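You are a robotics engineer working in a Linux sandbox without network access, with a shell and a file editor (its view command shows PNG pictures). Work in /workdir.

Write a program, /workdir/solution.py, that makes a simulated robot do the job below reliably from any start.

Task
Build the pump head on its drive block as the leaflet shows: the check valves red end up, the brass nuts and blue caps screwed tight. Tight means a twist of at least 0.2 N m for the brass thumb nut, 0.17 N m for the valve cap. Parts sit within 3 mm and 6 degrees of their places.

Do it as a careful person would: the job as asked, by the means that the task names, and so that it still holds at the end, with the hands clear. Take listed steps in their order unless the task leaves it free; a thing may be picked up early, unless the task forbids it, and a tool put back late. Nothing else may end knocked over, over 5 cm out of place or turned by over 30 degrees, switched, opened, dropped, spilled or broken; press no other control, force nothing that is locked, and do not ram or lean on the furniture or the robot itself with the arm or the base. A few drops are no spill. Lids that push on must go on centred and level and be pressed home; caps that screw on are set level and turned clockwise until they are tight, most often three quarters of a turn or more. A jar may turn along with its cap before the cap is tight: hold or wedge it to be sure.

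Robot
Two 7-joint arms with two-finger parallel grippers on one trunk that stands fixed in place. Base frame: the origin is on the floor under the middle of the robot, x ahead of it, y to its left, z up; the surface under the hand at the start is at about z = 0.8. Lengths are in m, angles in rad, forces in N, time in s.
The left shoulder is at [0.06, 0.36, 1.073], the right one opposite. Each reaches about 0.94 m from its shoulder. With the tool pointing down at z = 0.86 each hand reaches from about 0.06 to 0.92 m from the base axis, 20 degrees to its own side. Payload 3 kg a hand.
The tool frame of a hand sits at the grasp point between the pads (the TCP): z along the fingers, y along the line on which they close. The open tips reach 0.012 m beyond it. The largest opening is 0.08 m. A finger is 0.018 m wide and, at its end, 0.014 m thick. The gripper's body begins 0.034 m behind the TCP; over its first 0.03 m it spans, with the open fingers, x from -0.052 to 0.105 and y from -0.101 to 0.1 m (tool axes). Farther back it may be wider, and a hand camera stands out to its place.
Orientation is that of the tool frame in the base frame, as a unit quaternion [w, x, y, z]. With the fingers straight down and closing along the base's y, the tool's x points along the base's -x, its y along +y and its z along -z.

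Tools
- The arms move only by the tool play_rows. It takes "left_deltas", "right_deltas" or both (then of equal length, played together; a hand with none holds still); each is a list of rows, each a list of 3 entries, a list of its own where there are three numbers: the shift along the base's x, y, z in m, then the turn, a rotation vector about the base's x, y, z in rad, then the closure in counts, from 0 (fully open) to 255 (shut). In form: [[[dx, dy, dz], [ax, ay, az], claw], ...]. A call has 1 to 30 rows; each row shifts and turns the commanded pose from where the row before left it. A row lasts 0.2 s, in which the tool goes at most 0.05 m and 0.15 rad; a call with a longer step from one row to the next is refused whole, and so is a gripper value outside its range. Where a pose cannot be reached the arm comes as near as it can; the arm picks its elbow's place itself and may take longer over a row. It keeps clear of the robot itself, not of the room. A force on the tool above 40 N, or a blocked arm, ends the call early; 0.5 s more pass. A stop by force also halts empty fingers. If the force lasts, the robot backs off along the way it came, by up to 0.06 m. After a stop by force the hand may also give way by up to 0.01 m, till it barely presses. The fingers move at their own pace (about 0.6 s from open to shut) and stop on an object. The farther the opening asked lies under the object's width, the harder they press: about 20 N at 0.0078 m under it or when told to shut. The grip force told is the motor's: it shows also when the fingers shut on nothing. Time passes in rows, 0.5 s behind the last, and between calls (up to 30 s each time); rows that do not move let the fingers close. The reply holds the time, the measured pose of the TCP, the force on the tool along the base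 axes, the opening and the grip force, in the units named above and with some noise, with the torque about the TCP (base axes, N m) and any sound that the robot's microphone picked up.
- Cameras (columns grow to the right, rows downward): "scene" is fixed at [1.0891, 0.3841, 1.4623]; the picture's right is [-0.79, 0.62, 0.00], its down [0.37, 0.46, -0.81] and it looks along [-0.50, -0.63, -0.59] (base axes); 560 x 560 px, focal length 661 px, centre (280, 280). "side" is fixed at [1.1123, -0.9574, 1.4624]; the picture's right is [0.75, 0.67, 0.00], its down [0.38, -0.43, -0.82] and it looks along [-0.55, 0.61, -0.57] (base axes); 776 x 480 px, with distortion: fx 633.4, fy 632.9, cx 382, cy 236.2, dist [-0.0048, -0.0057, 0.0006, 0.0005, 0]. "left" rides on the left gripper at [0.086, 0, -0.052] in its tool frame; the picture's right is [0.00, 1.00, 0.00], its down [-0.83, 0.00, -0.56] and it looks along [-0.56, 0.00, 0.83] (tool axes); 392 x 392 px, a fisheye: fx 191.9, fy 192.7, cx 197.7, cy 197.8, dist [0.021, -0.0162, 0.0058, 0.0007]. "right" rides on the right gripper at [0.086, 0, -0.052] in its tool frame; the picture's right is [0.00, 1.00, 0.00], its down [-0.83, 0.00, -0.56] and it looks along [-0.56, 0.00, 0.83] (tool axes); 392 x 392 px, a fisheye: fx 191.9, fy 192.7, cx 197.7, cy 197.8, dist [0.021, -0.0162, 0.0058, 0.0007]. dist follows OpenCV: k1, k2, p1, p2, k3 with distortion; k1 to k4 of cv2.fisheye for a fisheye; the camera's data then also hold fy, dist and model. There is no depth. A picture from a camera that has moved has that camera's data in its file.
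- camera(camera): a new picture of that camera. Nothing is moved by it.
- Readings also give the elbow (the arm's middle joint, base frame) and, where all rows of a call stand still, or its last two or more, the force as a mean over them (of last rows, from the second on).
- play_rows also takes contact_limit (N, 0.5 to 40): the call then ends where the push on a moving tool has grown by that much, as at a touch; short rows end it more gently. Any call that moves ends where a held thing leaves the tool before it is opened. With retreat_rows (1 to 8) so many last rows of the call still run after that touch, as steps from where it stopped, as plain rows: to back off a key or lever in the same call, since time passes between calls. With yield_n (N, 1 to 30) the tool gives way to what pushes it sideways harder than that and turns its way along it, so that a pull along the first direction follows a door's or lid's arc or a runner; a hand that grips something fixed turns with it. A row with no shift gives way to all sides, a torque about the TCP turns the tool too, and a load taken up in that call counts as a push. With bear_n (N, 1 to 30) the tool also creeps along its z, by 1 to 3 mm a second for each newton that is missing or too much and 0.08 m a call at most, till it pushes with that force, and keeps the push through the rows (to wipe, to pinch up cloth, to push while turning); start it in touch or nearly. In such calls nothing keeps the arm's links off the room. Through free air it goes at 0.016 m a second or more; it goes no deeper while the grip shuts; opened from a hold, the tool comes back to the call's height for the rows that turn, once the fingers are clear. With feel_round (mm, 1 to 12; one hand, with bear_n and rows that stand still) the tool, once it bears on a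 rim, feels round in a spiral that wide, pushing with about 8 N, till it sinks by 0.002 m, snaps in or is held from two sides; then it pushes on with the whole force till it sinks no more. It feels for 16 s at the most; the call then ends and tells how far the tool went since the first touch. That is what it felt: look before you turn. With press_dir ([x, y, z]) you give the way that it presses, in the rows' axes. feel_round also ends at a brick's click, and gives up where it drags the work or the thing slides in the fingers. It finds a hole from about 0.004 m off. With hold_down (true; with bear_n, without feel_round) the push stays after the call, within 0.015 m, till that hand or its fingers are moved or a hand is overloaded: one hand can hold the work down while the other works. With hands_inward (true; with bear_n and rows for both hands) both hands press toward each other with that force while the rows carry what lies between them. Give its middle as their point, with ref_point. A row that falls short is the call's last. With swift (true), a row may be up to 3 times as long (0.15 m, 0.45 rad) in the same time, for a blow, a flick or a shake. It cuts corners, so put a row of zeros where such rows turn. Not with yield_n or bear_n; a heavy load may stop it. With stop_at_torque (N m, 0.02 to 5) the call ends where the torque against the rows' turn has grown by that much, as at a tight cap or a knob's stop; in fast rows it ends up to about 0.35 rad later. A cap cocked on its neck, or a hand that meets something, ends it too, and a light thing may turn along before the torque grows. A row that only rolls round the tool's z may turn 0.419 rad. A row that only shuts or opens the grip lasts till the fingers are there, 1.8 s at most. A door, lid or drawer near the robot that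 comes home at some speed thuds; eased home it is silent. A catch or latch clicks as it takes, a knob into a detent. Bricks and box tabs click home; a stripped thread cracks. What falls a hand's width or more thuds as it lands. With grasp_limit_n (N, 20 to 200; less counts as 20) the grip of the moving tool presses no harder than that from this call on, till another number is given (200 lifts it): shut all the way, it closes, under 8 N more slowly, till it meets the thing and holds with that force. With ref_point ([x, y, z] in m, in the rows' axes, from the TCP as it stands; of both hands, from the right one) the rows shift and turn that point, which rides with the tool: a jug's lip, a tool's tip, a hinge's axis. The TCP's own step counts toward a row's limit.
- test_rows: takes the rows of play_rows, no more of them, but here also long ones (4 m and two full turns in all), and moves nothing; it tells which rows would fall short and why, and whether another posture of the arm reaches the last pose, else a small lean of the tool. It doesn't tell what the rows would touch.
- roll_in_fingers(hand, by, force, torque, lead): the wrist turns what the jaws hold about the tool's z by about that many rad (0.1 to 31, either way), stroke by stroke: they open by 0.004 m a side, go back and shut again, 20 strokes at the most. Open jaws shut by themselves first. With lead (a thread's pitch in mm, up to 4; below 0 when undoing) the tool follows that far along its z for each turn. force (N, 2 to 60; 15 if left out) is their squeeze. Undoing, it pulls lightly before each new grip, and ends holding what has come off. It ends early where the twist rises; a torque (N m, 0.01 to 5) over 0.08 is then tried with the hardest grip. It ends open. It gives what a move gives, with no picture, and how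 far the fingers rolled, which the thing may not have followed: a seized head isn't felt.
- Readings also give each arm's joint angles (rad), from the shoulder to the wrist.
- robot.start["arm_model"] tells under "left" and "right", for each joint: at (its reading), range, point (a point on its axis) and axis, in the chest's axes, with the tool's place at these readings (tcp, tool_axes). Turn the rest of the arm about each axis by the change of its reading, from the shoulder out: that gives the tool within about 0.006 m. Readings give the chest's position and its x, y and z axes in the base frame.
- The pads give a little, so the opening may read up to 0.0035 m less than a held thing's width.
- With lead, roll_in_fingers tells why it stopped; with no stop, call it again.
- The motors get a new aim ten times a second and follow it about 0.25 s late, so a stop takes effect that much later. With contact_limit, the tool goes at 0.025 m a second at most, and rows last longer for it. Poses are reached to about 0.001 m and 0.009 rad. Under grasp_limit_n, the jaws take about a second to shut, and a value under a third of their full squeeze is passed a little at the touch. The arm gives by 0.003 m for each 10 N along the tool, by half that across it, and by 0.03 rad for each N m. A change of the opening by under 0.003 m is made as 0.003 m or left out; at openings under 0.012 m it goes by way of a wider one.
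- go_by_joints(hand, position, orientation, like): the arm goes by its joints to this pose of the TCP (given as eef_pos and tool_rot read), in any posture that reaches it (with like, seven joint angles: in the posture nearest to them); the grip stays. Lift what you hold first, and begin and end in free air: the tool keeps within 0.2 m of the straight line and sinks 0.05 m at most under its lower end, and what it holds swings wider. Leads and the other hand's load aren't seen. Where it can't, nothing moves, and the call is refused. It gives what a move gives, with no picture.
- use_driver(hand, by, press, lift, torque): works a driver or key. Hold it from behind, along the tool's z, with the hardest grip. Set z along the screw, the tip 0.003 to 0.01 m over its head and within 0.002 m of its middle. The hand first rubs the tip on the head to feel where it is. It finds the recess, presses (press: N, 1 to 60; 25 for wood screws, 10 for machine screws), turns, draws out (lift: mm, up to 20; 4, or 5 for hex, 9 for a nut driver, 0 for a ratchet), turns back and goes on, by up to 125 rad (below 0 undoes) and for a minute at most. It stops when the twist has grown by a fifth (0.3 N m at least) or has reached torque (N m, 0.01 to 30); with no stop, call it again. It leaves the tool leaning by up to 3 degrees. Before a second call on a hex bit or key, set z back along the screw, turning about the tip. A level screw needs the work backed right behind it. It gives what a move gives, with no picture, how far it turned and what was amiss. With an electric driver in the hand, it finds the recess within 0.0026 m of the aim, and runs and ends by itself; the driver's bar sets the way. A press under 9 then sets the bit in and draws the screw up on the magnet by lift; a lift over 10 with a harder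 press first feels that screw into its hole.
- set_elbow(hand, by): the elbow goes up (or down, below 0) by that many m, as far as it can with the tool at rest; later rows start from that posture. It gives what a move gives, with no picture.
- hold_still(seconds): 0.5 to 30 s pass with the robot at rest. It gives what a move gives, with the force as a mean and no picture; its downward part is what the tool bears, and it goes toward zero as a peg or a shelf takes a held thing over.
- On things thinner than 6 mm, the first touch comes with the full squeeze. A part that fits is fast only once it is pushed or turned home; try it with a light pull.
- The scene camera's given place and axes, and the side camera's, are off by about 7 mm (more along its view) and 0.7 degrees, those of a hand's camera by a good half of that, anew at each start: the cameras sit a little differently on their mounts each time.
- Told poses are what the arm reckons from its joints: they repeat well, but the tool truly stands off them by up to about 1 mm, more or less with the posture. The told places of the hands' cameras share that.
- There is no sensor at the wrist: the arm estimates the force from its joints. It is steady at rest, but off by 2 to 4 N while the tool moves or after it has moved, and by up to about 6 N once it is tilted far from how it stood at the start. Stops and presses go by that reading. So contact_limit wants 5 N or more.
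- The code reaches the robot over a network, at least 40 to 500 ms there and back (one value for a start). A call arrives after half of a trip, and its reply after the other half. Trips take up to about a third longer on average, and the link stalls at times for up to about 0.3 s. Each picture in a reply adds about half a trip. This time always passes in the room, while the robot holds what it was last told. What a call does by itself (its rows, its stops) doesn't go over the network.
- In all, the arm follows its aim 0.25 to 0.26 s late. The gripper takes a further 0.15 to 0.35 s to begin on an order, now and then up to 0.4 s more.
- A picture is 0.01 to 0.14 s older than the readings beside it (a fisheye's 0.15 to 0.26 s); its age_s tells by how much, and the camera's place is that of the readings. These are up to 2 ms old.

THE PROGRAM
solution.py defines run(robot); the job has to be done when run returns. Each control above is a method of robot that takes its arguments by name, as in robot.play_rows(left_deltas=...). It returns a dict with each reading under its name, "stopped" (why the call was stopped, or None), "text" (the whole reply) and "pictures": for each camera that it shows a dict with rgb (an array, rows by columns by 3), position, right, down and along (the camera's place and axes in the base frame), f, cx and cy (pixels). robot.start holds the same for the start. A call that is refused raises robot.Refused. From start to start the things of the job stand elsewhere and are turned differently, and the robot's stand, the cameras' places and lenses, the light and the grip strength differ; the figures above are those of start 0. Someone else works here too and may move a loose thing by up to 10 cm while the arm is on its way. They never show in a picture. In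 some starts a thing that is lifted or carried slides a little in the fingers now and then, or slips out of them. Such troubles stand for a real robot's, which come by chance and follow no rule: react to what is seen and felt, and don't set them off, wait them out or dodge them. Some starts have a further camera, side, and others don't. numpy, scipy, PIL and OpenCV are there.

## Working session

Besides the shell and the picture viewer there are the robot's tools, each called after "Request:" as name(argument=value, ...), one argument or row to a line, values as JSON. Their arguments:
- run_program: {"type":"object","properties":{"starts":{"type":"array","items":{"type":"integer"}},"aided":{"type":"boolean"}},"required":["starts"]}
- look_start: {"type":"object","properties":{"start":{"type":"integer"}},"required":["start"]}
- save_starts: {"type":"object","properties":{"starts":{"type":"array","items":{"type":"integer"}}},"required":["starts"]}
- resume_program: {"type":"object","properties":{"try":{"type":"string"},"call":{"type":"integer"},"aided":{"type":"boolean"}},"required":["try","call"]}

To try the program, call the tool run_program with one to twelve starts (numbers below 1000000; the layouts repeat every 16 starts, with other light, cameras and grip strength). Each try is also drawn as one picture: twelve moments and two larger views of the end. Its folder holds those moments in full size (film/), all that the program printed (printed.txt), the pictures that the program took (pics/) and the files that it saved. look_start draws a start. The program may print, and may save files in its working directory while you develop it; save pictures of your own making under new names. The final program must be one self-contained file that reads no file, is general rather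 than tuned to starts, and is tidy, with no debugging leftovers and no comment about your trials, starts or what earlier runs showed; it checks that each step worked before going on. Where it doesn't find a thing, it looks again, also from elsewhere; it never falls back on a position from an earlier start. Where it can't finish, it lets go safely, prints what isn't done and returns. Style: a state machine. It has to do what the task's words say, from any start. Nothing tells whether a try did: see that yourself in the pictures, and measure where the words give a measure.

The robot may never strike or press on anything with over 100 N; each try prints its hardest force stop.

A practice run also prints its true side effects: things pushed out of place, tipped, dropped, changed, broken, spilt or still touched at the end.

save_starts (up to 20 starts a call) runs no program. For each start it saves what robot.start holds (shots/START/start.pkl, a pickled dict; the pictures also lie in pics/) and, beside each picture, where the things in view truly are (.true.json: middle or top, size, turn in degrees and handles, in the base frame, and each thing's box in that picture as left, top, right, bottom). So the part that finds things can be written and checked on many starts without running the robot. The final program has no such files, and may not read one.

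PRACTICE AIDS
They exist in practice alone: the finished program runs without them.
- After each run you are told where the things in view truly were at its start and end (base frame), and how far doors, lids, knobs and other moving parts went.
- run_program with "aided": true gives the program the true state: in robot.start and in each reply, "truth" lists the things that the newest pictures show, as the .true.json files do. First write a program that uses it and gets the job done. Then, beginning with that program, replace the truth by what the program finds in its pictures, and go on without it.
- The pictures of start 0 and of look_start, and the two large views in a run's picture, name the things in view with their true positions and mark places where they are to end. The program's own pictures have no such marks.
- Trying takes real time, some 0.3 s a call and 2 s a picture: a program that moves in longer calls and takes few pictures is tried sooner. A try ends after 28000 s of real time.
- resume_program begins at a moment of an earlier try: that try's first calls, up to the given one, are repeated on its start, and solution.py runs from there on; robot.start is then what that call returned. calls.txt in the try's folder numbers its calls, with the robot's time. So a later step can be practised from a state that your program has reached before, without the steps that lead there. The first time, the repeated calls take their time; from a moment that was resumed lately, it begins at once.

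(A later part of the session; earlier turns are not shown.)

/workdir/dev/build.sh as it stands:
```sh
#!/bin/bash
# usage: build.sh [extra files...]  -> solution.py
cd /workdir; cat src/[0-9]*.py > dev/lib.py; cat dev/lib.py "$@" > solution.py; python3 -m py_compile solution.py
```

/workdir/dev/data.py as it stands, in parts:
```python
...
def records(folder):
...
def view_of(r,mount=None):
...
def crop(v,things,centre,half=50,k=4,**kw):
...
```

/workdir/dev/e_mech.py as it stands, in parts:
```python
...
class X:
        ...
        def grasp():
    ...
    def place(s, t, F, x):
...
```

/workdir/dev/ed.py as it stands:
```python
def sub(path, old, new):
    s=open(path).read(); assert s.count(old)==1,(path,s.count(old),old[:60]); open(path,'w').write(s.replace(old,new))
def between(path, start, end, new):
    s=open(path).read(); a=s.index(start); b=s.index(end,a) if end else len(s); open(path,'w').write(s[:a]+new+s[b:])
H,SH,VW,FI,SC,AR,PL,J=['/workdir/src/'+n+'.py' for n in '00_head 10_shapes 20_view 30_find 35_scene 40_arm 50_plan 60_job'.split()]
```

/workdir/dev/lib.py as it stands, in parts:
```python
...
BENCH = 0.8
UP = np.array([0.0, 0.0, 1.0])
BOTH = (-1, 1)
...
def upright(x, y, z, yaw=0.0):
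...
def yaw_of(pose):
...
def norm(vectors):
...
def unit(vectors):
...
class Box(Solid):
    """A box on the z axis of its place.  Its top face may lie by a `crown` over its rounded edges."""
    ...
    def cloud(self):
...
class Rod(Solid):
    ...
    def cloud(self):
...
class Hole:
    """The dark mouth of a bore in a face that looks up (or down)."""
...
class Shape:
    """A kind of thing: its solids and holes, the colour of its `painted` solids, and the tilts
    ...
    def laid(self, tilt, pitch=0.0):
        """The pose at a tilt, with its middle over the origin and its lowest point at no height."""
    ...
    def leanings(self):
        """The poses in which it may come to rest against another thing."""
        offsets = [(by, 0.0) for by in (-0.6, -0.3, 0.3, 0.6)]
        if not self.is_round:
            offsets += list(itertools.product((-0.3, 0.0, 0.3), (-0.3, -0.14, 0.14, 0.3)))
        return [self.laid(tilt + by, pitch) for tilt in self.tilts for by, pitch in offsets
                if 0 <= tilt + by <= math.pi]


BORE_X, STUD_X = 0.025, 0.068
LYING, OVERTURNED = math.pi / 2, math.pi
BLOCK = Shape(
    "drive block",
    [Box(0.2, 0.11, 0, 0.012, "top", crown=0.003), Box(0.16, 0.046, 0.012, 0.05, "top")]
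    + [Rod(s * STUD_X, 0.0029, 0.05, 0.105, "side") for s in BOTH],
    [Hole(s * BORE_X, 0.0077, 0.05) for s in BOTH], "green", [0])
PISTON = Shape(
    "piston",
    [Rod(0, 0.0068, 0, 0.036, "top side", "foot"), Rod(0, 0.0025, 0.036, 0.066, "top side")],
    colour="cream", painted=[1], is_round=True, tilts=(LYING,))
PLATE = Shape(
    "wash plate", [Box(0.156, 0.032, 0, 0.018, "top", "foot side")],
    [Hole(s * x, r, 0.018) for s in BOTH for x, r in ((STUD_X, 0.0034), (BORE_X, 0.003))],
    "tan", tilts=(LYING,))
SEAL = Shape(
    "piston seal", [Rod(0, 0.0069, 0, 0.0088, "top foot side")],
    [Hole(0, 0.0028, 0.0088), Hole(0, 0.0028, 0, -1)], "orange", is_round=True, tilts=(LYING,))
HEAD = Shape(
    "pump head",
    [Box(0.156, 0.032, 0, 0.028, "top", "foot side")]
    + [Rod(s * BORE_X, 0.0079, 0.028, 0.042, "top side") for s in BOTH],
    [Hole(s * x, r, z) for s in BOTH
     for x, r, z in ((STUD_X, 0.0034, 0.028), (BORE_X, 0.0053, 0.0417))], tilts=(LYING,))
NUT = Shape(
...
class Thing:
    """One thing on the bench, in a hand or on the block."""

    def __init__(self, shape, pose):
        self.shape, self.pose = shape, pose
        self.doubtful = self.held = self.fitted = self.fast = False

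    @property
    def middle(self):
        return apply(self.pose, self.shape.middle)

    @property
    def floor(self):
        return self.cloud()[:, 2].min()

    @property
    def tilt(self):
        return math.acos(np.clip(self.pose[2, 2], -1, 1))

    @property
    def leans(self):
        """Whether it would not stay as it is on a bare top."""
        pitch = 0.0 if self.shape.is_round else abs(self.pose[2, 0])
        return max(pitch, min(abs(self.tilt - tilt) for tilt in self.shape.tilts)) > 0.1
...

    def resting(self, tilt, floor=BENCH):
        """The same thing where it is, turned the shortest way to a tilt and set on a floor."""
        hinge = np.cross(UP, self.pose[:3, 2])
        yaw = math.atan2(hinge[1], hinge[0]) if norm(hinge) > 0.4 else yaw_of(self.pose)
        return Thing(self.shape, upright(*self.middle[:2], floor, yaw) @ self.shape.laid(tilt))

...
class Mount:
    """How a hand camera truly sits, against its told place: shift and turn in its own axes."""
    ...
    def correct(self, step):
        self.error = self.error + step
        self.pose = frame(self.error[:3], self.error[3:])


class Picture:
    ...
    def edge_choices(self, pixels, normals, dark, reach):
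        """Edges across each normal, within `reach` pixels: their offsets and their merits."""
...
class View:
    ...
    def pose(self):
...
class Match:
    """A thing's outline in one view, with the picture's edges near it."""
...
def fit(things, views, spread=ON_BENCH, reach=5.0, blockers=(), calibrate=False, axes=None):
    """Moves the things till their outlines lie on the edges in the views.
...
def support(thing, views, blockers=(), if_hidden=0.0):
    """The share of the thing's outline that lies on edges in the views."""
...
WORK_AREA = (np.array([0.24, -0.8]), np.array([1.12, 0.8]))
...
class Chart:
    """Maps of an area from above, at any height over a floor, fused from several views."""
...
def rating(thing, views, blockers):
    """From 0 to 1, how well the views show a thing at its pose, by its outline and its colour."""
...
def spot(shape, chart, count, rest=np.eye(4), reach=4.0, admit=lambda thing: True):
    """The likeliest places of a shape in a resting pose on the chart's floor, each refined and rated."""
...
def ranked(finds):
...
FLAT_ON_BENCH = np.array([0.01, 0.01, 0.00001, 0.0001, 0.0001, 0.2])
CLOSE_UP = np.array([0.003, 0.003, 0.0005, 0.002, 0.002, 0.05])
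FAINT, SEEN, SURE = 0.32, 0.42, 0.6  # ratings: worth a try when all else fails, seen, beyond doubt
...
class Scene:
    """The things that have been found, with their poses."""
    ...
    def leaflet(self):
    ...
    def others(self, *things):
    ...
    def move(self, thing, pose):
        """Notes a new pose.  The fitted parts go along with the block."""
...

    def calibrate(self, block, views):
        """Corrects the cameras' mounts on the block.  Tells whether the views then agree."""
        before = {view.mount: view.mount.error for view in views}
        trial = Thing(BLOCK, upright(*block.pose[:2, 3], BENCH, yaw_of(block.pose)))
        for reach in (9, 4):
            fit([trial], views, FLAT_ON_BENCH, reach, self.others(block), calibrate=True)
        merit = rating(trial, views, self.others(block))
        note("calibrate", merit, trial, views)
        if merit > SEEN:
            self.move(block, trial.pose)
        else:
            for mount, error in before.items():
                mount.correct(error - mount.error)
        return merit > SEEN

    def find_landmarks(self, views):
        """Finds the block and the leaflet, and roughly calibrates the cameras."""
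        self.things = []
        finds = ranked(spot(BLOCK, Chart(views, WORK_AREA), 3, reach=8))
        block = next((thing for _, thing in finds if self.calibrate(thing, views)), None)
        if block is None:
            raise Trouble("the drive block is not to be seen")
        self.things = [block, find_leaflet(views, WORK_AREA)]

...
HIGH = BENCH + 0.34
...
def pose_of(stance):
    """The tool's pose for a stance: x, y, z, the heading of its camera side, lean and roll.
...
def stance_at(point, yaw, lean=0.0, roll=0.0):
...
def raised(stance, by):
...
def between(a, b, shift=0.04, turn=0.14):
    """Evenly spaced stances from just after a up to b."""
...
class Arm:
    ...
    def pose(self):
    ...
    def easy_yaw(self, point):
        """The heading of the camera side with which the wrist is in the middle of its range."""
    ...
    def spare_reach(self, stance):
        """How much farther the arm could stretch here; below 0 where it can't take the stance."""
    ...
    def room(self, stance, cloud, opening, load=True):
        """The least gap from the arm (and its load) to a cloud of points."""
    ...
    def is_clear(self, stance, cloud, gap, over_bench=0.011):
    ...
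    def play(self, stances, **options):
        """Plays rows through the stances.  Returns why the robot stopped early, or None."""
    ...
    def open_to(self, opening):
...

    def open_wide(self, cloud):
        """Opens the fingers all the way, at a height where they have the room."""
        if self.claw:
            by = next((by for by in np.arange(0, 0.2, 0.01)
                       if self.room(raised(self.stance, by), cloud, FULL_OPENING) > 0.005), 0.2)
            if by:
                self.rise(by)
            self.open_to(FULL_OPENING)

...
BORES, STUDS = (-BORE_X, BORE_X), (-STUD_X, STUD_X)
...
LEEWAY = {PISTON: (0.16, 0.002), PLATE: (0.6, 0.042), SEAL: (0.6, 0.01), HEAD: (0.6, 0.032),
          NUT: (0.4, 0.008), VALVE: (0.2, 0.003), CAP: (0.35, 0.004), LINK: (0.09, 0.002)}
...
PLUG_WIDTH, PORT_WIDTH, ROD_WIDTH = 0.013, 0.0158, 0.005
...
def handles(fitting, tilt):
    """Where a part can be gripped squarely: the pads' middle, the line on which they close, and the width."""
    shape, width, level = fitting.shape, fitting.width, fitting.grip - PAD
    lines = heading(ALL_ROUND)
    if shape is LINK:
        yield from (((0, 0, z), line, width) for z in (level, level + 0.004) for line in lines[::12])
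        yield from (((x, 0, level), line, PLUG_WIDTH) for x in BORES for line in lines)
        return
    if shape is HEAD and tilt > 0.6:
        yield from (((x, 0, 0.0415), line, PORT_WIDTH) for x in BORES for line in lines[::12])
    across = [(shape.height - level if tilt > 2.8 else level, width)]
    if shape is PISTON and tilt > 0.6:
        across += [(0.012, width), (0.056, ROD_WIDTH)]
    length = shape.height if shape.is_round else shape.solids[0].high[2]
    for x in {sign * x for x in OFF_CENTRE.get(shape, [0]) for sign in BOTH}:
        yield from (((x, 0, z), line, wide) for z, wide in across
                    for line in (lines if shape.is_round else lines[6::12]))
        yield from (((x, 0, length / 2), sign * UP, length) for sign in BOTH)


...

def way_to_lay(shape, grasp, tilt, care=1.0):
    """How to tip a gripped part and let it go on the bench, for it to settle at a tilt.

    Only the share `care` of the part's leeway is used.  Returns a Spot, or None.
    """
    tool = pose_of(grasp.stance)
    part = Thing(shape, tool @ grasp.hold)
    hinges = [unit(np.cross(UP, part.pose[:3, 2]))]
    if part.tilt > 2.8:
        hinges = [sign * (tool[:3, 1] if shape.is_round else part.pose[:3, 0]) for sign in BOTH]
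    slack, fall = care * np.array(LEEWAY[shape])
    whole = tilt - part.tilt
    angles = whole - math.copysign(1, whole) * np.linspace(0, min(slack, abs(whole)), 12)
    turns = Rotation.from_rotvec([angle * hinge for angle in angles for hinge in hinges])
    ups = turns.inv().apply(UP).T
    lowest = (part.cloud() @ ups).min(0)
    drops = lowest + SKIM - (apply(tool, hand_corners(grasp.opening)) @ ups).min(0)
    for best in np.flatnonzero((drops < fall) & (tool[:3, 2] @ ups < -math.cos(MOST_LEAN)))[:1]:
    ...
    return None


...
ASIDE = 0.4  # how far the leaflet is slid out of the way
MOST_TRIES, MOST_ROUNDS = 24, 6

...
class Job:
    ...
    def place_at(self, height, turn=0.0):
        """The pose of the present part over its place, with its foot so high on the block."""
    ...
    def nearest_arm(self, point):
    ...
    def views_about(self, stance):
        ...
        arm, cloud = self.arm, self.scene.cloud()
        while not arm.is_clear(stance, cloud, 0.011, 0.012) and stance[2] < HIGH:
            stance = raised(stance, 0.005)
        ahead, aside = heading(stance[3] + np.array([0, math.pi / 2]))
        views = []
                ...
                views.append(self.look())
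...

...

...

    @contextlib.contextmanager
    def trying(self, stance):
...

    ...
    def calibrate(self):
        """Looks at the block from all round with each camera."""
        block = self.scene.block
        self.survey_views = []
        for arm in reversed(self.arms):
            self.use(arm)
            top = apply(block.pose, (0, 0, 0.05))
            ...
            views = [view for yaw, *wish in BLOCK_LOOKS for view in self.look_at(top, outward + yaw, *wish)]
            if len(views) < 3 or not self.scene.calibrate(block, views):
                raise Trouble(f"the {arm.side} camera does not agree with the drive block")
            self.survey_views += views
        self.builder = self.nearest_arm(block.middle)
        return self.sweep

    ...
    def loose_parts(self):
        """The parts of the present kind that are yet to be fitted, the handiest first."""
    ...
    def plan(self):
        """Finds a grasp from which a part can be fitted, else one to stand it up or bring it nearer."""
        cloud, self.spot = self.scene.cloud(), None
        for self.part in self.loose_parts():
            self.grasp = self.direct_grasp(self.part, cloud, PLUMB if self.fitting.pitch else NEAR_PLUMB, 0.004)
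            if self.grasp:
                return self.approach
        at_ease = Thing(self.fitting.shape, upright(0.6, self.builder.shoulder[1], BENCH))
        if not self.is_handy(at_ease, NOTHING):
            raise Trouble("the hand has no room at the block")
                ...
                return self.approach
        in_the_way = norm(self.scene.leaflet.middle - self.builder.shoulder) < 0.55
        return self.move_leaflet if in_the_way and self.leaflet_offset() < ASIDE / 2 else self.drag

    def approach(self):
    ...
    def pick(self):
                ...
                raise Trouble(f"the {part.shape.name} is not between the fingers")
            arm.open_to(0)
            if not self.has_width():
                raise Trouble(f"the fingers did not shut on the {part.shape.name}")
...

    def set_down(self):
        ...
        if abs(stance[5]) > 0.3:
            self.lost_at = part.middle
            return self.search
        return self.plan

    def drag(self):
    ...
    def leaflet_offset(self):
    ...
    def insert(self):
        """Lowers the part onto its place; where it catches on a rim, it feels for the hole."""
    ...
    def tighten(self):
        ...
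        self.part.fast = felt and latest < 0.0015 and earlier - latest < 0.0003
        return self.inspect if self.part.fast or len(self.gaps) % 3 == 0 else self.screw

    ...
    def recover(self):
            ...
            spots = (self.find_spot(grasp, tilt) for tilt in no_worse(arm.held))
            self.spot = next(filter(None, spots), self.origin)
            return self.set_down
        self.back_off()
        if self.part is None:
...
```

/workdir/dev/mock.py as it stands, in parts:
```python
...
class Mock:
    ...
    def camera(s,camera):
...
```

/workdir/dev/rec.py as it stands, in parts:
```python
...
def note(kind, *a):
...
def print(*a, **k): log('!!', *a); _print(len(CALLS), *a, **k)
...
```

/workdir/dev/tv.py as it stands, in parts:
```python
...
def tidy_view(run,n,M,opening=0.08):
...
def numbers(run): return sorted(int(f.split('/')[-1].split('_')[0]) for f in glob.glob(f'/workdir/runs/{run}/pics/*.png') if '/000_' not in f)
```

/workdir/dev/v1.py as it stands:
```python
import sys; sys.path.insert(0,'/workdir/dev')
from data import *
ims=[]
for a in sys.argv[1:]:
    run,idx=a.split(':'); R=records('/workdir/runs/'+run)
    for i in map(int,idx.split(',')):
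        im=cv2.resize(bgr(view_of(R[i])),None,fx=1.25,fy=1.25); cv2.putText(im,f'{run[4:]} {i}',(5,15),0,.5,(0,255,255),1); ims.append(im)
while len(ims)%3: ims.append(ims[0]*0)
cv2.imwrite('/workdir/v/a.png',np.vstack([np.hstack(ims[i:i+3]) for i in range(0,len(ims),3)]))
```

```bash
cd /workdir; export OMP_NUM_THREADS=1; cat dev/dropper.py; grep -l -E "pump head.*tilt(9|8|1)[0-9]" runs/*/log.txt; cat > /tmp/t6.py <<'EOF'
import sys; sys.path.insert(0,'/workdir/dev')
from tv import *
run='036_start117'; N=numbers(run); M={'left':Mount(),'right':Mount()}; V={n:tidy_view(run,n,M) for n in N if n<320}
L=list(V.values())
sc=Scene(); sc.find_landmarks(L[:8]); b=sc.block
sc.calibrate(b,L[8:14]); sc.calibrate(b,L[14:20])
vs=[V[n] for n in (283,286,289,292,295,298,305,308,311)]
f=ranked(spot(PLATE,Chart(vs,WORK_AREA),2))[0]; print(f.merit,f.thing.pose[:3,3]); p=f.thing.pose
for r in np.arange(.006,.009,.0003):
    sh=Shape('h',[Box(.156,.032,0,.018)],[Hole(s*BORE_X,r,.018) for s in BOTH]); print(round(r,4),round(support(Thing(sh,p),vs),2),end='; ')
print()
for r in np.arange(.0026,.0045,.0002):
    sh=Shape('h',[Box(.156,.032,0,.018)],[Hole(s*STUD_X,r,.018) for s in BOTH]); print(round(r,4),round(support(Thing(sh,p),vs),2),end='; ')
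EOF
timeout 300 python /tmp/t6.py
```

```text
# practice only: lets each kind of part fall once, and checks that it is found and stood up again
_rng = np.random.default_rng()
DROP = dict(done=False, t=0)
KINDS = globals().get('KINDS') or [PISTON, PISTON, PLATE, SEAL, HEAD, NUT, VALVE, CAP, LINK]
FULL = globals().get('FULL', False)
_init, _carry, _approach, _choose, _loose = Job.__init__, Job.carry, Job.approach, Job.choose, Job.loose_parts
def __init__(self, robot):
    _init(self, robot)
    if not FULL: self.steps = [(f, f.places[0]) for k in KINDS for f in FITTINGS if f.shape is k]
def _let_fall(self):
    arm, cloud = self.arm, self.scene.cloud()
    start, goal = arm.stance, self.scene.block.middle
    hard = not FULL and self.part.shape in (PLATE, HEAD, SEAL, NUT, CAP, LINK)
    for k in range(200):
        t = _rng.uniform(0.0, 1.0 if FULL else 0.7)
        xy = start[:2] + t * (goal - start[:3])[:2]
        lean, roll = (_rng.uniform(0.7, 1.3), 0.0) if hard and k < 150 else (start[4], 0.0)
        if hard and self.part.shape in (PLATE, HEAD, LINK) and k < 150: lean, roll = 0.0, _rng.choice([-1, 1]) * _rng.uniform(0.7, 1.0)
        stance = stance_at((*xy, BENCH + _rng.uniform(0.09, 0.15) + 0.03 * FULL), start[3] + (_rng.uniform(-3, 3) if hard else 0), lean, roll)
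        if arm.can_take(stance, cloud) and arm.try_travel(stance, cloud): break
    log('DROPPING', self.part, arm.stance)
    rows = lambda claw: {f"{arm.side}_deltas": [[[0, 0, 0], [0, 0, 0], claw]]}
    self.robot.play_rows(**rows(int(255 * (1 - min(0.08, arm.opening + 0.012) / 0.08))))
    self.robot.play_rows(**rows(255))
    DROP.update(done=True, t=self.arms[0].readings['time_s'], step=len(self.steps))
    arm.play([arm.stance])
def carry(self):
    if DROP.get('step') != len(self.steps):
        DROP.update(done=False, step=len(self.steps))
        if not FULL or _rng.uniform() < FULL: _let_fall(self)
    return _carry(self)
def _next(self, verdict):
    print('VERDICT', self.steps[0][0].shape.name, verdict, f"{self.arms[0].readings['time_s'] - DROP['t']:.0f}s", 'tries', self.tries, _truth_of(self.part) if self.part else '')
    self.steps.pop(0); self.tries = 0; DROP.update(done=False)
    if self.part: self.part.skip = True
    self.part = None
    return self.choose
def approach(self):
    state = _approach(self)
    if not FULL and DROP['done'] and self.spot is None and state.__name__ == 'pick':
        return _next(self, 'ok')
    return state
def choose(self):
    if not FULL and self.steps and self.tries > 11 and not self.arm.held:
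        for p in self.loose_parts(): p.skip = True
        return _next(self, 'FAILED')
    return _choose(self)
_pick = Job.pick
def pick(self):
    if not DROP['done']: DROP['rest'] = [p for p in self.scene.all_of(self.part.shape) if p is not self.part]
    return _pick(self)
def loose_parts(self):
    return [p for p in _loose(self) if not getattr(p, 'skip', False) and not (DROP['done'] and not FULL and p in DROP['rest'])]
Job.__init__, Job.carry, Job.approach, Job.choose, Job.loose_parts, Job.pick = __init__, carry, approach, choose, loose_parts, pick
runs/028_start42/log.txt
runs/028_start43/log.txt
runs/028_start45/log.txt
runs/028_start47/log.txt
runs/033_start67/log.txt
runs/033_start69/log.txt
0.6647374714118216 [ 0.791 -0.372  0.8  ]
0.006 0.38; 0.0063 0.52; 0.0066 0.65; 0.0069 0.75; 0.0072 0.8; 0.0075 0.82; 0.0078 0.8; 0.0081 0.74; 0.0084 0.65; 0.0087 0.52; 
0.0026 0.75; 0.0028 0.79; 0.003 0.82; 0.0032 0.83; 0.0034 0.82; 0.0036 0.81; 0.0038 0.77; 0.004 0.72; 0.0042 0.66; 0.0044 0.58; 
```

```bash
cd /workdir; grep -E "pump head.*tilt(9|8|1)[0-9]" runs/*/log.txt | cut -c1-200 | head -12
```

```text
runs/028_start42/log.txt: 486   stock pump head [0.58[ 0.668 -0.463] 0.33[ 0.72  -0.459] 0.26[ 0.695 -0.235] 0.23[ 0.768 -0.344] 0.23[ 0.668 -0.461] 0.22[ 0.596 -0.14 ]] <true [  -0.2  -23.4 -123. ] z
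runs/028_start42/log.txt: 495   stock pump head [0.52[ 0.668 -0.463] 0.29[ 0.717 -0.459] 0.18[ 0.667 -0.455] 0.18[ 0.643 -0.423] 0.16[ 0.667 -0.462] 0.13[ 0.718 -0.457]] <true [ 0.3 -0.1 -0. ] z0.8 ya
runs/028_start42/log.txt: 501   measure pump head [-0.1 -0.   0.6] merit 0.57 [#197 #198 #199] <true [ 0.3  0.2 -0.5] z0.8 yaw-175 tilt90>
runs/028_start43/log.txt:1304   measure pump head [-1.   0.7 -2.4] merit 0.39 [#491 #492 #493 #494] <true [-0.2  0.5  6.2] z0.8 yaw20 tilt80>
runs/028_start43/log.txt:1304   stock pump head [0.34[ 0.575 -0.156] 0.28[ 0.731 -0.052] 0.28[ 0.728 -0.043] 0.26[ 0.605 -0.153] 0.25[ 0.572 -0.12 ] 0.25[ 0.574 -0.147]] <true [  65.1  -96.6 -136.1] z
runs/028_start43/log.txt:1315   stock pump head [] <true [-0.7  0.1 -0.5] z0.8 yaw114 tilt90>
runs/028_start43/log.txt:1359   stock pump head [0.34[ 0.584 -0.156] 0.34[ 0.585 -0.156] 0.29[ 0.682 -0.159] 0.24[ 0.74  -0.072] 0.23[ 0.583 -0.156] 0.22[ 0.698 -0.087]] <true [ 22.  -18.  -17.3] z0.8
runs/028_start43/log.txt:1368   stock pump head [] <true [ 0.5 -0.6 -0.5] z0.8 yaw-106 tilt90>
runs/028_start43/log.txt:1494   measure pump head [0.2 0.2 2.4] merit 0.43 [#558 #559 #560 #561] <true [-0.7  1.9  1.5] z0.8 yaw20 tilt80>
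runs/028_start43/log.txt:1534   measure pump head [1.  0.4 2.6] merit 0.46 [#575 #576 #577 #578] <true [-1.6  1.5  1.3] z0.8 yaw20 tilt80>
runs/028_start43/log.txt:1573   measure pump head [-2.2 -0.7  2.6] merit 0.48 [#592 #593 #594 #595] <true [0.6 2.2 1.3] z0.8 yaw20 tilt80>
runs/028_start43/log.txt:1620   measure pump head [-0.9  0.1  2.3] merit 0.47 [#609 #610 #611 #612] <true [1.4 2.1 1.6] z0.8 yaw20 tilt80>
```

```bash
cd /workdir; export OMP_NUM_THREADS=1; sed -n '/^ 486/,/^ 501/p' runs/028_start42/log.txt | cut -c1-120 | head; timeout 100 python dev/v1.py 028_start42:193,194,195,196,197,198
```

```text
 486   measure brass thumb nut [ 0.1 -0.1 -0.4] merit 0.74 [#189 #190 #191 #192] <true [ 0.5  0.8 -0.1] z0.8 yaw58 tilt0
 486   measure wash plate [-0.3  0.2  0.8] merit 0.69 [#189 #190 #191 #192] <true [ 0.6  0.4 -0.8] z0.8 yaw173 tilt180>
 486   stock pump head [0.58[ 0.668 -0.463] 0.33[ 0.72  -0.459] 0.26[ 0.695 -0.235] 0.23[ 0.768 -0.344] 0.23[ 0.668 -0.4
 486   stock piston [0.38[ 0.477 -0.312] 0.36[ 0.628 -0.194] 0.33[ 0.739 -0.337] 0.32[ 0.636 -0.219] 0.31[ 0.817 -0.347]
 486 EXAMINE t1001 pump head@[ 0.6659 -0.442   0.816 ]/4.9 
 495   stock pump head [0.52[ 0.668 -0.463] 0.29[ 0.717 -0.459] 0.18[ 0.667 -0.455] 0.18[ 0.643 -0.423] 0.16[ 0.667 -0.4
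 495   stock piston [0.43[ 0.804 -0.356] 0.35[ 0.805 -0.367] 0.33[ 0.789 -0.346] 0.33[ 0.81  -0.368] 0.33[ 0.811 -0.347]
 495 PLAN t1028 pump head@[ 0.6659 -0.4423  0.816 ]/4.9 
 495 APPROACH t1028 pump head@[ 0.6659 -0.4423  0.816 ]/4.9 right [ 0.645 -0.487  0.823 -1.486 -0.2    0.   ] spot (arra
 501   measure pump head [-0.1 -0.   0.6] merit 0.57 [#197 #198 #199] <true [ 0.3  0.2 -0.5] z0.8 yaw-175 tilt90>
```

View /workdir/v/a.png

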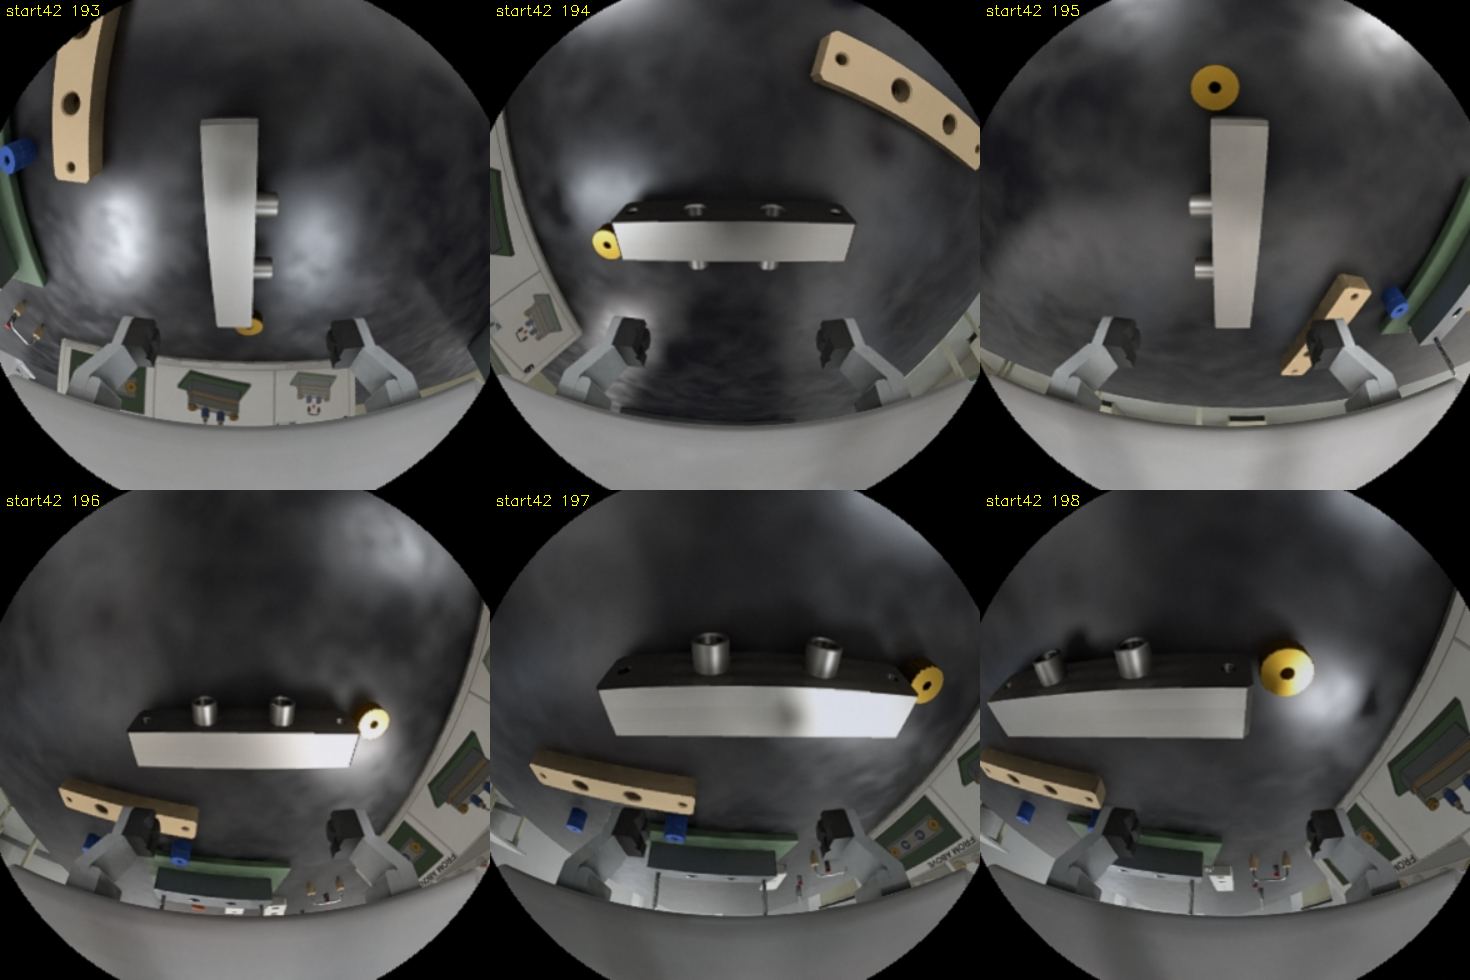

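```bash
cd /workdir; export OMP_NUM_THREADS=1; grep -E "(wash plate|pump head).*tilt(180|1[0-9][0-9])" runs/*/log.txt | cut -d: -f1 | uniq -c; grep -h "VERDICT wash" runs/*/log.txt | cut -c1-150; cat > /tmp/t7.py <<'EOF'
import sys; sys.path.insert(0,'/workdir/dev')
from data import *
R=records('/workdir/runs/028_start42'); vs=[view_of(R[i]) for i in (193,194,195,196)]
f=ranked(spot(HEAD,Chart(vs,WORK_AREA),2,HEAD.laid(LYING)))[0]; print(f.merit,f.thing.pose[:3,3]); p=f.thing.pose
for r in np.arange(.005,.009,.0003):
    sh=Shape('h',[Box(.156,.032,0,.028)],[Hole(s*BORE_X,r,0,-1) for s in BOTH]); t=Thing(sh,p)
    m=Match(t,vs[1],[],2.0); m.dark[:]=False
    o,me=vs[1].picture.edge_choices(m.pixels,unit(m.pixels-np.repeat(m.pixels.reshape(2,-1,2).mean(1),len(m.pixels)//2,0)),m.dark,2.0)
    print(round(r,4),round(support(t,[vs[1]]),2),round((me*np.exp(-.5*(o/.7)**2)).sum(1).mean(),2),end='; ')
cv2.imwrite('/workdir/v/a.png',crop(vs[1],[Thing(Shape('h',[Box(.156,.032,0,.028,'top foot')],[Hole(s*x,r,0,-1) for s in BOTH for x,r in ((BORE_X,.007),(STUD_X,.0034))]),p)],f.thing.middle,110,5)[350:750])
EOF
timeout 300 python /tmp/t7.py
```

```text
      4 runs/028_start35/log.txt
      7 runs/028_start42/log.txt
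     12 runs/028_start43/log.txt
     10 runs/028_start46/log.txt
 706 !! VERDICT wash plate FAILED 801s tries 12 <true [-1.6 -0.6 -0. ] z0.8 yaw-146 tilt90>
 368 !! VERDICT wash plate ok 73s tries 3 <true [-0.1  0.2  0. ] z0.8 yaw74 tilt180>
 284 !! VERDICT wash plate ok 113s tries 3 <true [-0.5 -0.5  0. ] z0.8 yaw159 tilt0>
 316 !! VERDICT wash plate ok 47s tries 1 <true [-0.3 -0.6  0. ] z0.8 yaw-156 tilt0>
 387 !! VERDICT wash plate ok 54s tries 1 <true [-0.  -0.1  0. ] z0.8 yaw17 tilt0>
 406 !! VERDICT wash plate ok 64s tries 1 <true [0.2 0.6 0. ] z0.8 yaw173 tilt180>
 453 !! VERDICT wash plate FAILED 325s tries 17 <true [ 2.9 -2.3  4. ] z0.807 yaw-117 tilt20>
 421 !! VERDICT wash plate ok 55s tries 1 <true [0.2 0.5 0. ] z0.8 yaw5 tilt0>
 278 !! VERDICT wash plate ok 107s tries 2 <true [0.2 0.1 0. ] z0.8 yaw134 tilt180>
 467 !! VERDICT wash plate ok 62s tries 1 <true [-0.7 -0.5  0. ] z0.8 yaw140 tilt0>
0.51582974 [ 0.6659 -0.4423  0.816 ]
0.005 0.14 0.1; 0.0053 0.12 0.08; 0.0056 0.1 0.07; 0.0059 0.08 0.07; 0.0062 0.06 0.08; 0.0065 0.04 0.1; 0.0068 0.03 0.13; 0.0071 0.02 0.17; 0.0074 0.01 0.21; 0.0077 0.01 0.26; 0.008 0.0 0.27; 0.0083 0.01 0.28; 0.0086 0.01 0.27; 0.0089 0.02 0.24; 
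```

View /workdir/v/a.png

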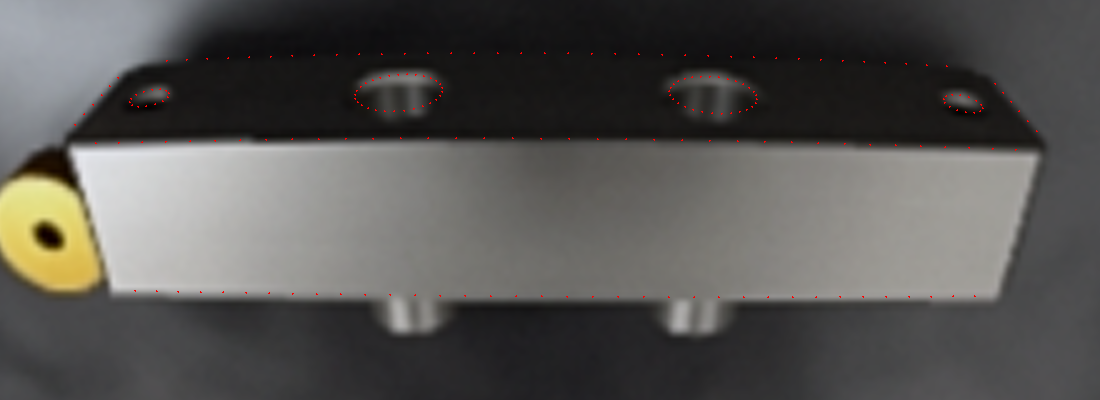

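```bash
cd /workdir; cp -r src old/v36; grep -n "resting(" src/*.py dev/*.py | grep -v "dev/lib.py"; python - <<'EOF'
import sys; sys.path.insert(0,'/workdir/dev')
from ed import *
sub(SH,'''    [Hole(s * x, r, 0.018) for s in BOTH for x, r in ((STUD_X, 0.0034), (BORE_X, 0.003))],
    "tan", tilts=(LYING,))''','''    [Hole(s * x, *mouth) for s in BOTH for x, *mouth in (
        (STUD_X, 0.0034, 0.018), (BORE_X, 0.003, 0.018), (STUD_X, 0.0034, 0, -1), (BORE_X, 0.0075, 0, -1))],
    "tan", tilts=(LYING, OVERTURNED))''')
sub(SH,'''    [Hole(s * x, r, z) for s in BOTH
     for x, r, z in ((STUD_X, 0.0034, 0.028), (BORE_X, 0.0053, 0.0417))], tilts=(LYING,))''','''    [Hole(s * x, *mouth) for s in BOTH for x, *mouth in (
        (STUD_X, 0.0034, 0.028), (BORE_X, 0.0053, 0.0417), (BORE_X, 0.008, 0, -1))],
    tilts=(LYING, OVERTURNED))''')
sub(SH,'''        """The poses in which it may come to rest against another thing."""
        offsets = [(by, 0.0) for by in (-0.6, -0.3, 0.3, 0.6)]
        if not self.is_round:
            offsets += list(itertools.product((-0.3, 0.0, 0.3), (-0.3, -0.14, 0.14, 0.3)))
        return [self.laid(tilt + by, pitch) for tilt in self.tilts for by, pitch in offsets
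                if 0 <= tilt + by <= math.pi]
''','''        """The rarer poses in which it may come to rest: against another thing, or on its end."""
        offsets = [(by, 0.0) for by in (-0.6, -0.3, 0.3, 0.6)]
        if not self.is_round:
            offsets += list(itertools.product((-0.3, 0.0, 0.3), (-0.3, -0.14, 0.14, 0.3)))
        poses = [self.laid(tilt + by, pitch) for tilt in self.tilts for by, pitch in offsets
                 if 0 <= tilt + by <= math.pi]
        return poses + [self.laid(LYING, LYING)] * isinstance(self.solids[0], Box)
''')
sub(SH,'''    @property
    def leans(self):
        """Whether it would not stay as it is on a bare top."""
        pitch = 0.0 if self.shape.is_round else abs(self.pose[2, 0])
''','''    @property
    def is_on_end(self):
        return not self.shape.is_round and abs(self.pose[2, 0]) > 0.995

    @property
    def leans(self):
        """Whether it would not stay as it is on a bare top."""
        pitch = 0.0 if self.shape.is_round or self.is_on_end else abs(self.pose[2, 0])
''')
sub(SH,'''        yaw = math.atan2(hinge[1], hinge[0]) if norm(hinge) > 0.4 else yaw_of(self.pose)
        return Thing(self.shape, upright(*self.middle[:2], floor, yaw) @ self.shape.laid(tilt))''',
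'''        yaw = math.atan2(hinge[1], hinge[0]) if tilt == LYING else yaw_of(self.pose)
        pitch = -math.copysign(LYING, self.pose[2, 0]) * self.is_on_end
        return Thing(self.shape, upright(*self.middle[:2], BENCH, yaw) @ self.shape.laid(tilt, pitch))''')
sub(SH,'''    def resting(self, tilt, floor=BENCH):
        """The same thing where it is, turned the shortest way to a tilt and set on a floor."""''','''    def resting(self, tilt):
        """The same thing where it is, turned the shortest way to a tilt and set on the bench."""''')
sub(PL,'''    if shape is HEAD and tilt > 0.6:
        yield from (((x, 0, 0.0415), line, PORT_WIDTH) for x in BORES for line in lines[::12])
    across = [(shape.height - level if tilt > 2.8 else level, width)]
    if shape is PISTON and tilt > 0.6:
        across += [(0.012, width), (0.056, ROD_WIDTH)]
    length = shape.height if shape.is_round else shape.solids[0].high[2]
''','''    if shape is HEAD and 0.6 < tilt < 2.4:
        yield from (((x, 0, 0.0415), line, PORT_WIDTH) for x in BORES for line in lines[::12])
    length = shape.height if shape.is_round else shape.solids[0].high[2]
    across = [(length - level if tilt > 2.8 else level, width)]
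    if shape is PISTON and tilt > 0.6:
        across += [(0.012, width), (0.056, ROD_WIDTH)]
''')
between(PL,'def way_to_lay(','    ups = turns.inv()','''def tippings(part, tool, tilt, slack):
    """The turns that bring a part to a tilt or, the later ones, short of it by up to the slack.

    A long part that lies upside down can't be rolled over so near the bench; it is stood on its end.
    """
    hinges, whole = [unit(np.cross(UP, part.pose[:3, 2]))], tilt - part.tilt
    if part.tilt > 2.8 and tilt == LYING:
        if not part.shape.is_round:
            return [unit(np.cross(end, UP)) * math.acos(end[2]) for end in np.outer(BOTH, part.pose[:3, 0])]
        hinges = np.outer(BOTH, tool[:3, 1])
    angles = whole - math.copysign(1, whole) * np.linspace(0, min(slack, abs(whole)), 12)
    return [angle * hinge for angle in angles for hinge in hinges]


def way_to_lay(shape, grasp, tilt, care=1.0):
    """How to tip a gripped part and let it go on the bench, for it to settle at a tilt.

    Only the share `care` of the part's leeway is used.  Returns a Spot, or None.
    """
    tool = pose_of(grasp.stance)
    part = Thing(shape, tool @ grasp.hold)
    if part.tilt - tilt > 2.6:
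        return None
    slack, fall = care * np.array(LEEWAY[shape])
    turns = Rotation.from_rotvec(tippings(part, tool, tilt, slack))
''')
# calibration
sub(VW,'''        self.error = self.error + step
        self.pose''','''        self.set_error(self.error + step)

    def set_error(self, error):
        self.error = error
        self.pose''')
between(SC,'    def calibrate(self','    def find_landmarks','''    def calibrate(self, block, views, spread=FLAT_ON_BENCH):
        """Corrects the cameras' mounts on the block.  Tells whether the views then agree.

        The fit starts once from the corrections so far, and once afresh.
        """
        mounts = list(dict.fromkeys(view.mount for view in views))
        before = np.array([mount.error for mount in mounts])
        best = SEEN, block.pose, before
        for errors in (before, 0 * before):
            for mount, error in zip(mounts, errors):
                mount.set_error(error)
            trial = Thing(BLOCK, upright(*block.pose[:2, 3], BENCH, yaw_of(block.pose)))
            for reach in (9, 4):
                fit([trial], views, spread, reach, self.others(block), calibrate=True)
            merit = rating(trial, views, self.others(block))
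            note("calibrate", merit, trial, views)
            if merit > best[0]:
                best = merit, trial.pose, [mount.error for mount in mounts]
        merit, pose, errors = best
        for mount, error in zip(mounts, errors):
            mount.set_error(error)
        self.move(block, pose)
        return merit > SEEN

''')
sub(SC,'''CLOSE_UP =''','''MEASURED = np.array([0.0005, 0.0005, 0.00001, 0.0001, 0.0001, 0.001])
CLOSE_UP =''')
sub(J,'''        """Looks at the block from all round with each camera."""
        block = self.scene.block
        self.survey_views = []
        for arm in reversed(self.arms):
''','''        """Looks at the block from all round with each camera.  The nearer arm measures its pose."""
        block = self.scene.block
        self.survey_views = []
        arms = sorted(self.arms, key=lambda arm: norm(arm.shoulder - block.middle))
        for arm, spread in zip(arms, (FLAT_ON_BENCH, MEASURED)):
''')
sub(J,'self.scene.calibrate(block, views):','self.scene.calibrate(block, views, spread):')
sub(J,'self.builder = self.nearest_arm(block.middle)','self.builder = arms[0]')
# overhead stance
sub(J,'''        while not arm.is_clear(stance, cloud, 0.011, 0.012) and stance[2] < HIGH:
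            stance = raised(stance, 0.005)
''','''        higher = (raised(stance, by) for by in np.arange(0, HIGH - stance[2], 0.005))
        stance = next((s for s in higher if arm.is_clear(s, cloud, 0.011, 0.012) and arm.spare_reach(s) > 0.001),
                      stance)
''')
sub(J,'''        cloud, self.spot = self.scene.cloud(), None
        for self.part in self.loose_parts():
            self.grasp = self.direct''','''        cloud, self.spot = self.scene.cloud(), None
        in_the_way = norm(self.scene.leaflet.middle - self.builder.shoulder) < 0.55
        can_yield = in_the_way and self.leaflet_offset() < ASIDE / 2
        if can_yield and self.tries < 3 and self.is_cramped():
            return self.move_leaflet
        for self.part in self.loose_parts():
            self.grasp = self.direct''')
sub(J,'''        in_the_way = norm(self.scene.leaflet.middle - self.builder.shoulder) < 0.55
        return self.move_leaflet if in_the_way and self.leaflet_offset() < ASIDE / 2 else self.drag
''','''        return self.move_leaflet if can_yield else self.drag
''')
sub(J,'''    @contextlib.contextmanager''','''    def is_cramped(self):
        """Whether the builder's elbow would come close to the leaflet, with the hand at the present place."""
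        point, sheet = self.place_at(self.fitting.seat + self.fitting.grip)[:3, 3], self.scene.leaflet.cloud()
        stance = stance_at(point, self.builder.easy_yaw(point))
        return self.builder.room(stance, sheet[sheet[:, 2] > BENCH + 0.2], self.fitting.width, False) < 0.019

    @contextlib.contextmanager''')
# grip force
sub(AR,'''    def open_wide(self''','''    def shut(self, most_force=200):
        self.claw = 255
        self.play([self.stance], grasp_limit_n=most_force)

    def open_wide(self''')
s=open(J).read(); print(s.count('arm.open_to(0)'))
s=s.replace('''            arm.open_to(0)
            if abs(arm.opening - fitting.width)''','''            arm.shut(GENTLE_GRIP)
            if abs(arm.opening - fitting.width)''').replace('arm.open_to(0)','arm.shut()'); open(J,'w').write(s)
sub(J,'''MOST_TRIES, MOST_ROUNDS''','''GENTLE_GRIP = 20  # the pads then slip on a part that is tight, rather than turn the block along
MOST_TRIES, MOST_ROUNDS''')
sub(J,'len(self.gaps) % 3 == 0','len(self.gaps) % 2 == 0')
sub(J,'''            self.spot = next(filter(None, spots), self.origin)
''','''            self.spot = next(filter(None, spots), self.origin)
            arm.held.doubtful = self.tries > 3
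''')
sub(J,'''            self.lost_at = part.middle
            return self.search
        return self.plan
''','''            self.lost_at = part.middle
            return self.search
        return self.choose
''')
EOF
dev/build.sh dev/rec.py; cat dev/bench.py
```

```text
src/10_shapes.py:250:    def resting(self, tilt, floor=BENCH):
src/50_plan.py:160:        return Spot(Thing(shape, move @ part.pose).resting(tilt).pose, stance_of(move @ tool))
4
"""random falls, planned offline:  bench.py seed count [shape filter]"""
import sys,pickle,collections,warnings; sys.path.insert(0,'/workdir/dev')
from plans import *
from scipy.spatial import KDTree
np.set_printoptions(precision=3,suppress=True,linewidth=200)
TILTS={'piston':[1.57]*5+[0],'wash plate':[0,0,1.57],'piston seal':[0,0,1.57],'pump head':[0,0,1.57],'brass thumb nut':[0,0,3.14,1.57,.8],'check valve':[1.57]*5+[0,3.14],'valve cap':[0,1.57,1.57,3.14],'link capillary':[1.57]}
def dense(t):
    return t.cloud()
def case(seed,only=None):
    rng=np.random.default_rng(seed); n=seed%16; j=setup(n); j.arm=j.builder
    ks=[k for k,(f,x) in enumerate(j.steps) if not only or any(o in f.shape.name for o in only)]; k=rng.choice(ks)
    for _ in range(k):
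        j.part=None; j.choose(); p=j.loose_parts()[0]; p.pose=j.place_at(j.fitting.seat); p.fitted=True; j.steps.pop(0)
    j.part=None; j.choose(); p=j.part=j.loose_parts()[0]; a=p.middle; b=j.place_at(0)[:3,3]
    others=j.scene.others(p); cloud=j.scene.cloud(p); tree=KDTree(cloud)
    tops=[(t,s) for t in others if t.shape is not S.LEAFLET for s in t.shape.solids if isinstance(s,S.Box)]
    def free(t): return tree.query(t.cloud()[t.cloud()[:,2]>t.floor+.0045])[0].min(initial=1)>.0035 and not any(o.contains(t.cloud()+.001*S.UP) for o in others if S.norm(o.middle-t.middle)<o.shape.radius+t.shape.radius)
    for _ in range(2000):
        xy=(a+rng.uniform(0,1.1)*(b-a))[:2]+rng.normal(0,.035,2); tilt=rng.choice(TILTS[p.shape.name]); tilt={1.57:S.LYING,3.14:S.OVERTURNED}.get(tilt,tilt); yaw=rng.uniform(-3.14,3.14); floor=S.BENCH
        for t,s in tops:
            q=S.apply(S.inverse(t.pose),[*xy,0])
            if (abs(q[:2])<s.high[:2]-.003).all(): floor=max(floor,t.pose[2,3]+s.high[2]+s.crown)
        if floor>S.BENCH+.03 and (rng.uniform()<.8 or p.shape in (S.PLATE,S.HEAD)): continue
        mk=lambda xy:S.Thing(p.shape,S.upright(*xy,floor,yaw)@p.shape.laid(tilt))
        if not free(mk(xy)): continue
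        if floor==S.BENCH and p.shape.is_round and tilt==S.LYING and rng.uniform()<.6:
            way=S.heading(yaw)[:2]*rng.choice([-1,1])*.002
            for _ in range(int(rng.uniform(0,75))):
                if not free(mk(xy+way)): break
                xy=xy+way
        if xy[0]>.36: break
    p.pose=mk(xy).pose; j.loose_parts=lambda:[p]
    return j,p,f"{seed} L{n} {p.shape.name.split()[-1]} t{tilt:.1f} z{(floor-.8)*1e3:.0f} at{xy.round(3)} blk{S.apply(S.inverse(j.scene.block.pose),p.middle)[:2].round(3)} gap{tree.query(p.cloud()[p.cloud()[:,2]>floor+.0045])[0].min(initial=1)*1e3:.0f}"
def solve(j,p):
    out=[]; t0=time.time()
    for _ in range(7):
        st=j.plan().__name__
        if st=='move_leaflet':
            L=j.scene.leaflet; j.leaflet_home=L.pose; L.pose=S.leaflet_track(L.pose,min(S.ASIDE,S.OUTERMOST-abs(L.pose[1,3]))); out.append('LEAFLET'); continue
        if st in('drag','nudge'):
            try:
                if st=='drag':
                    if p.shape not in (S.PLATE,S.HEAD) and p.tilt<1: raise S.Trouble()
                    w=S.drag_way(j.nearest_arm(p.middle),p,j.scene.cloud(p)); p.pose=S.nudged(p.pose,(w[-1]-w[0])[:3]); out.append('drag'); continue
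                else: p.pose=j.spot.pose; out.append('nudge'); continue
            except S.Trouble: return False,out+['STUCK'],time.time()-t0
        if j.spot is None: return True,out,time.time()-t0
        g=j.grasp; q=j.part; q.pose=j.spot.pose; out.append(f"{'' if q is p else q.shape.name}{g.arm.side[0]}:w{g.width*1e3:.0f},l{g.stance[4]:.2f}>{j.spot.stance[4]:.2f},r{j.spot.stance[5]:.1f},t{q.tilt:.1f}")
    return False,out+['LOOP'],time.time()-t0
if __name__=='__main__':
    a,n=int(sys.argv[1]),int(sys.argv[2]); tally=collections.Counter()
    for seed in range(a,a+n):
        j,p,name=case(seed,sys.argv[3:]); ok,out,t=solve(j,p); tally[p.shape.name.split()[-1],ok]+=1
        print('OK ' if ok else 'BAD',name,f'{t:.0f}s',*out,flush=True)
    print(sorted(tally.items()))
```

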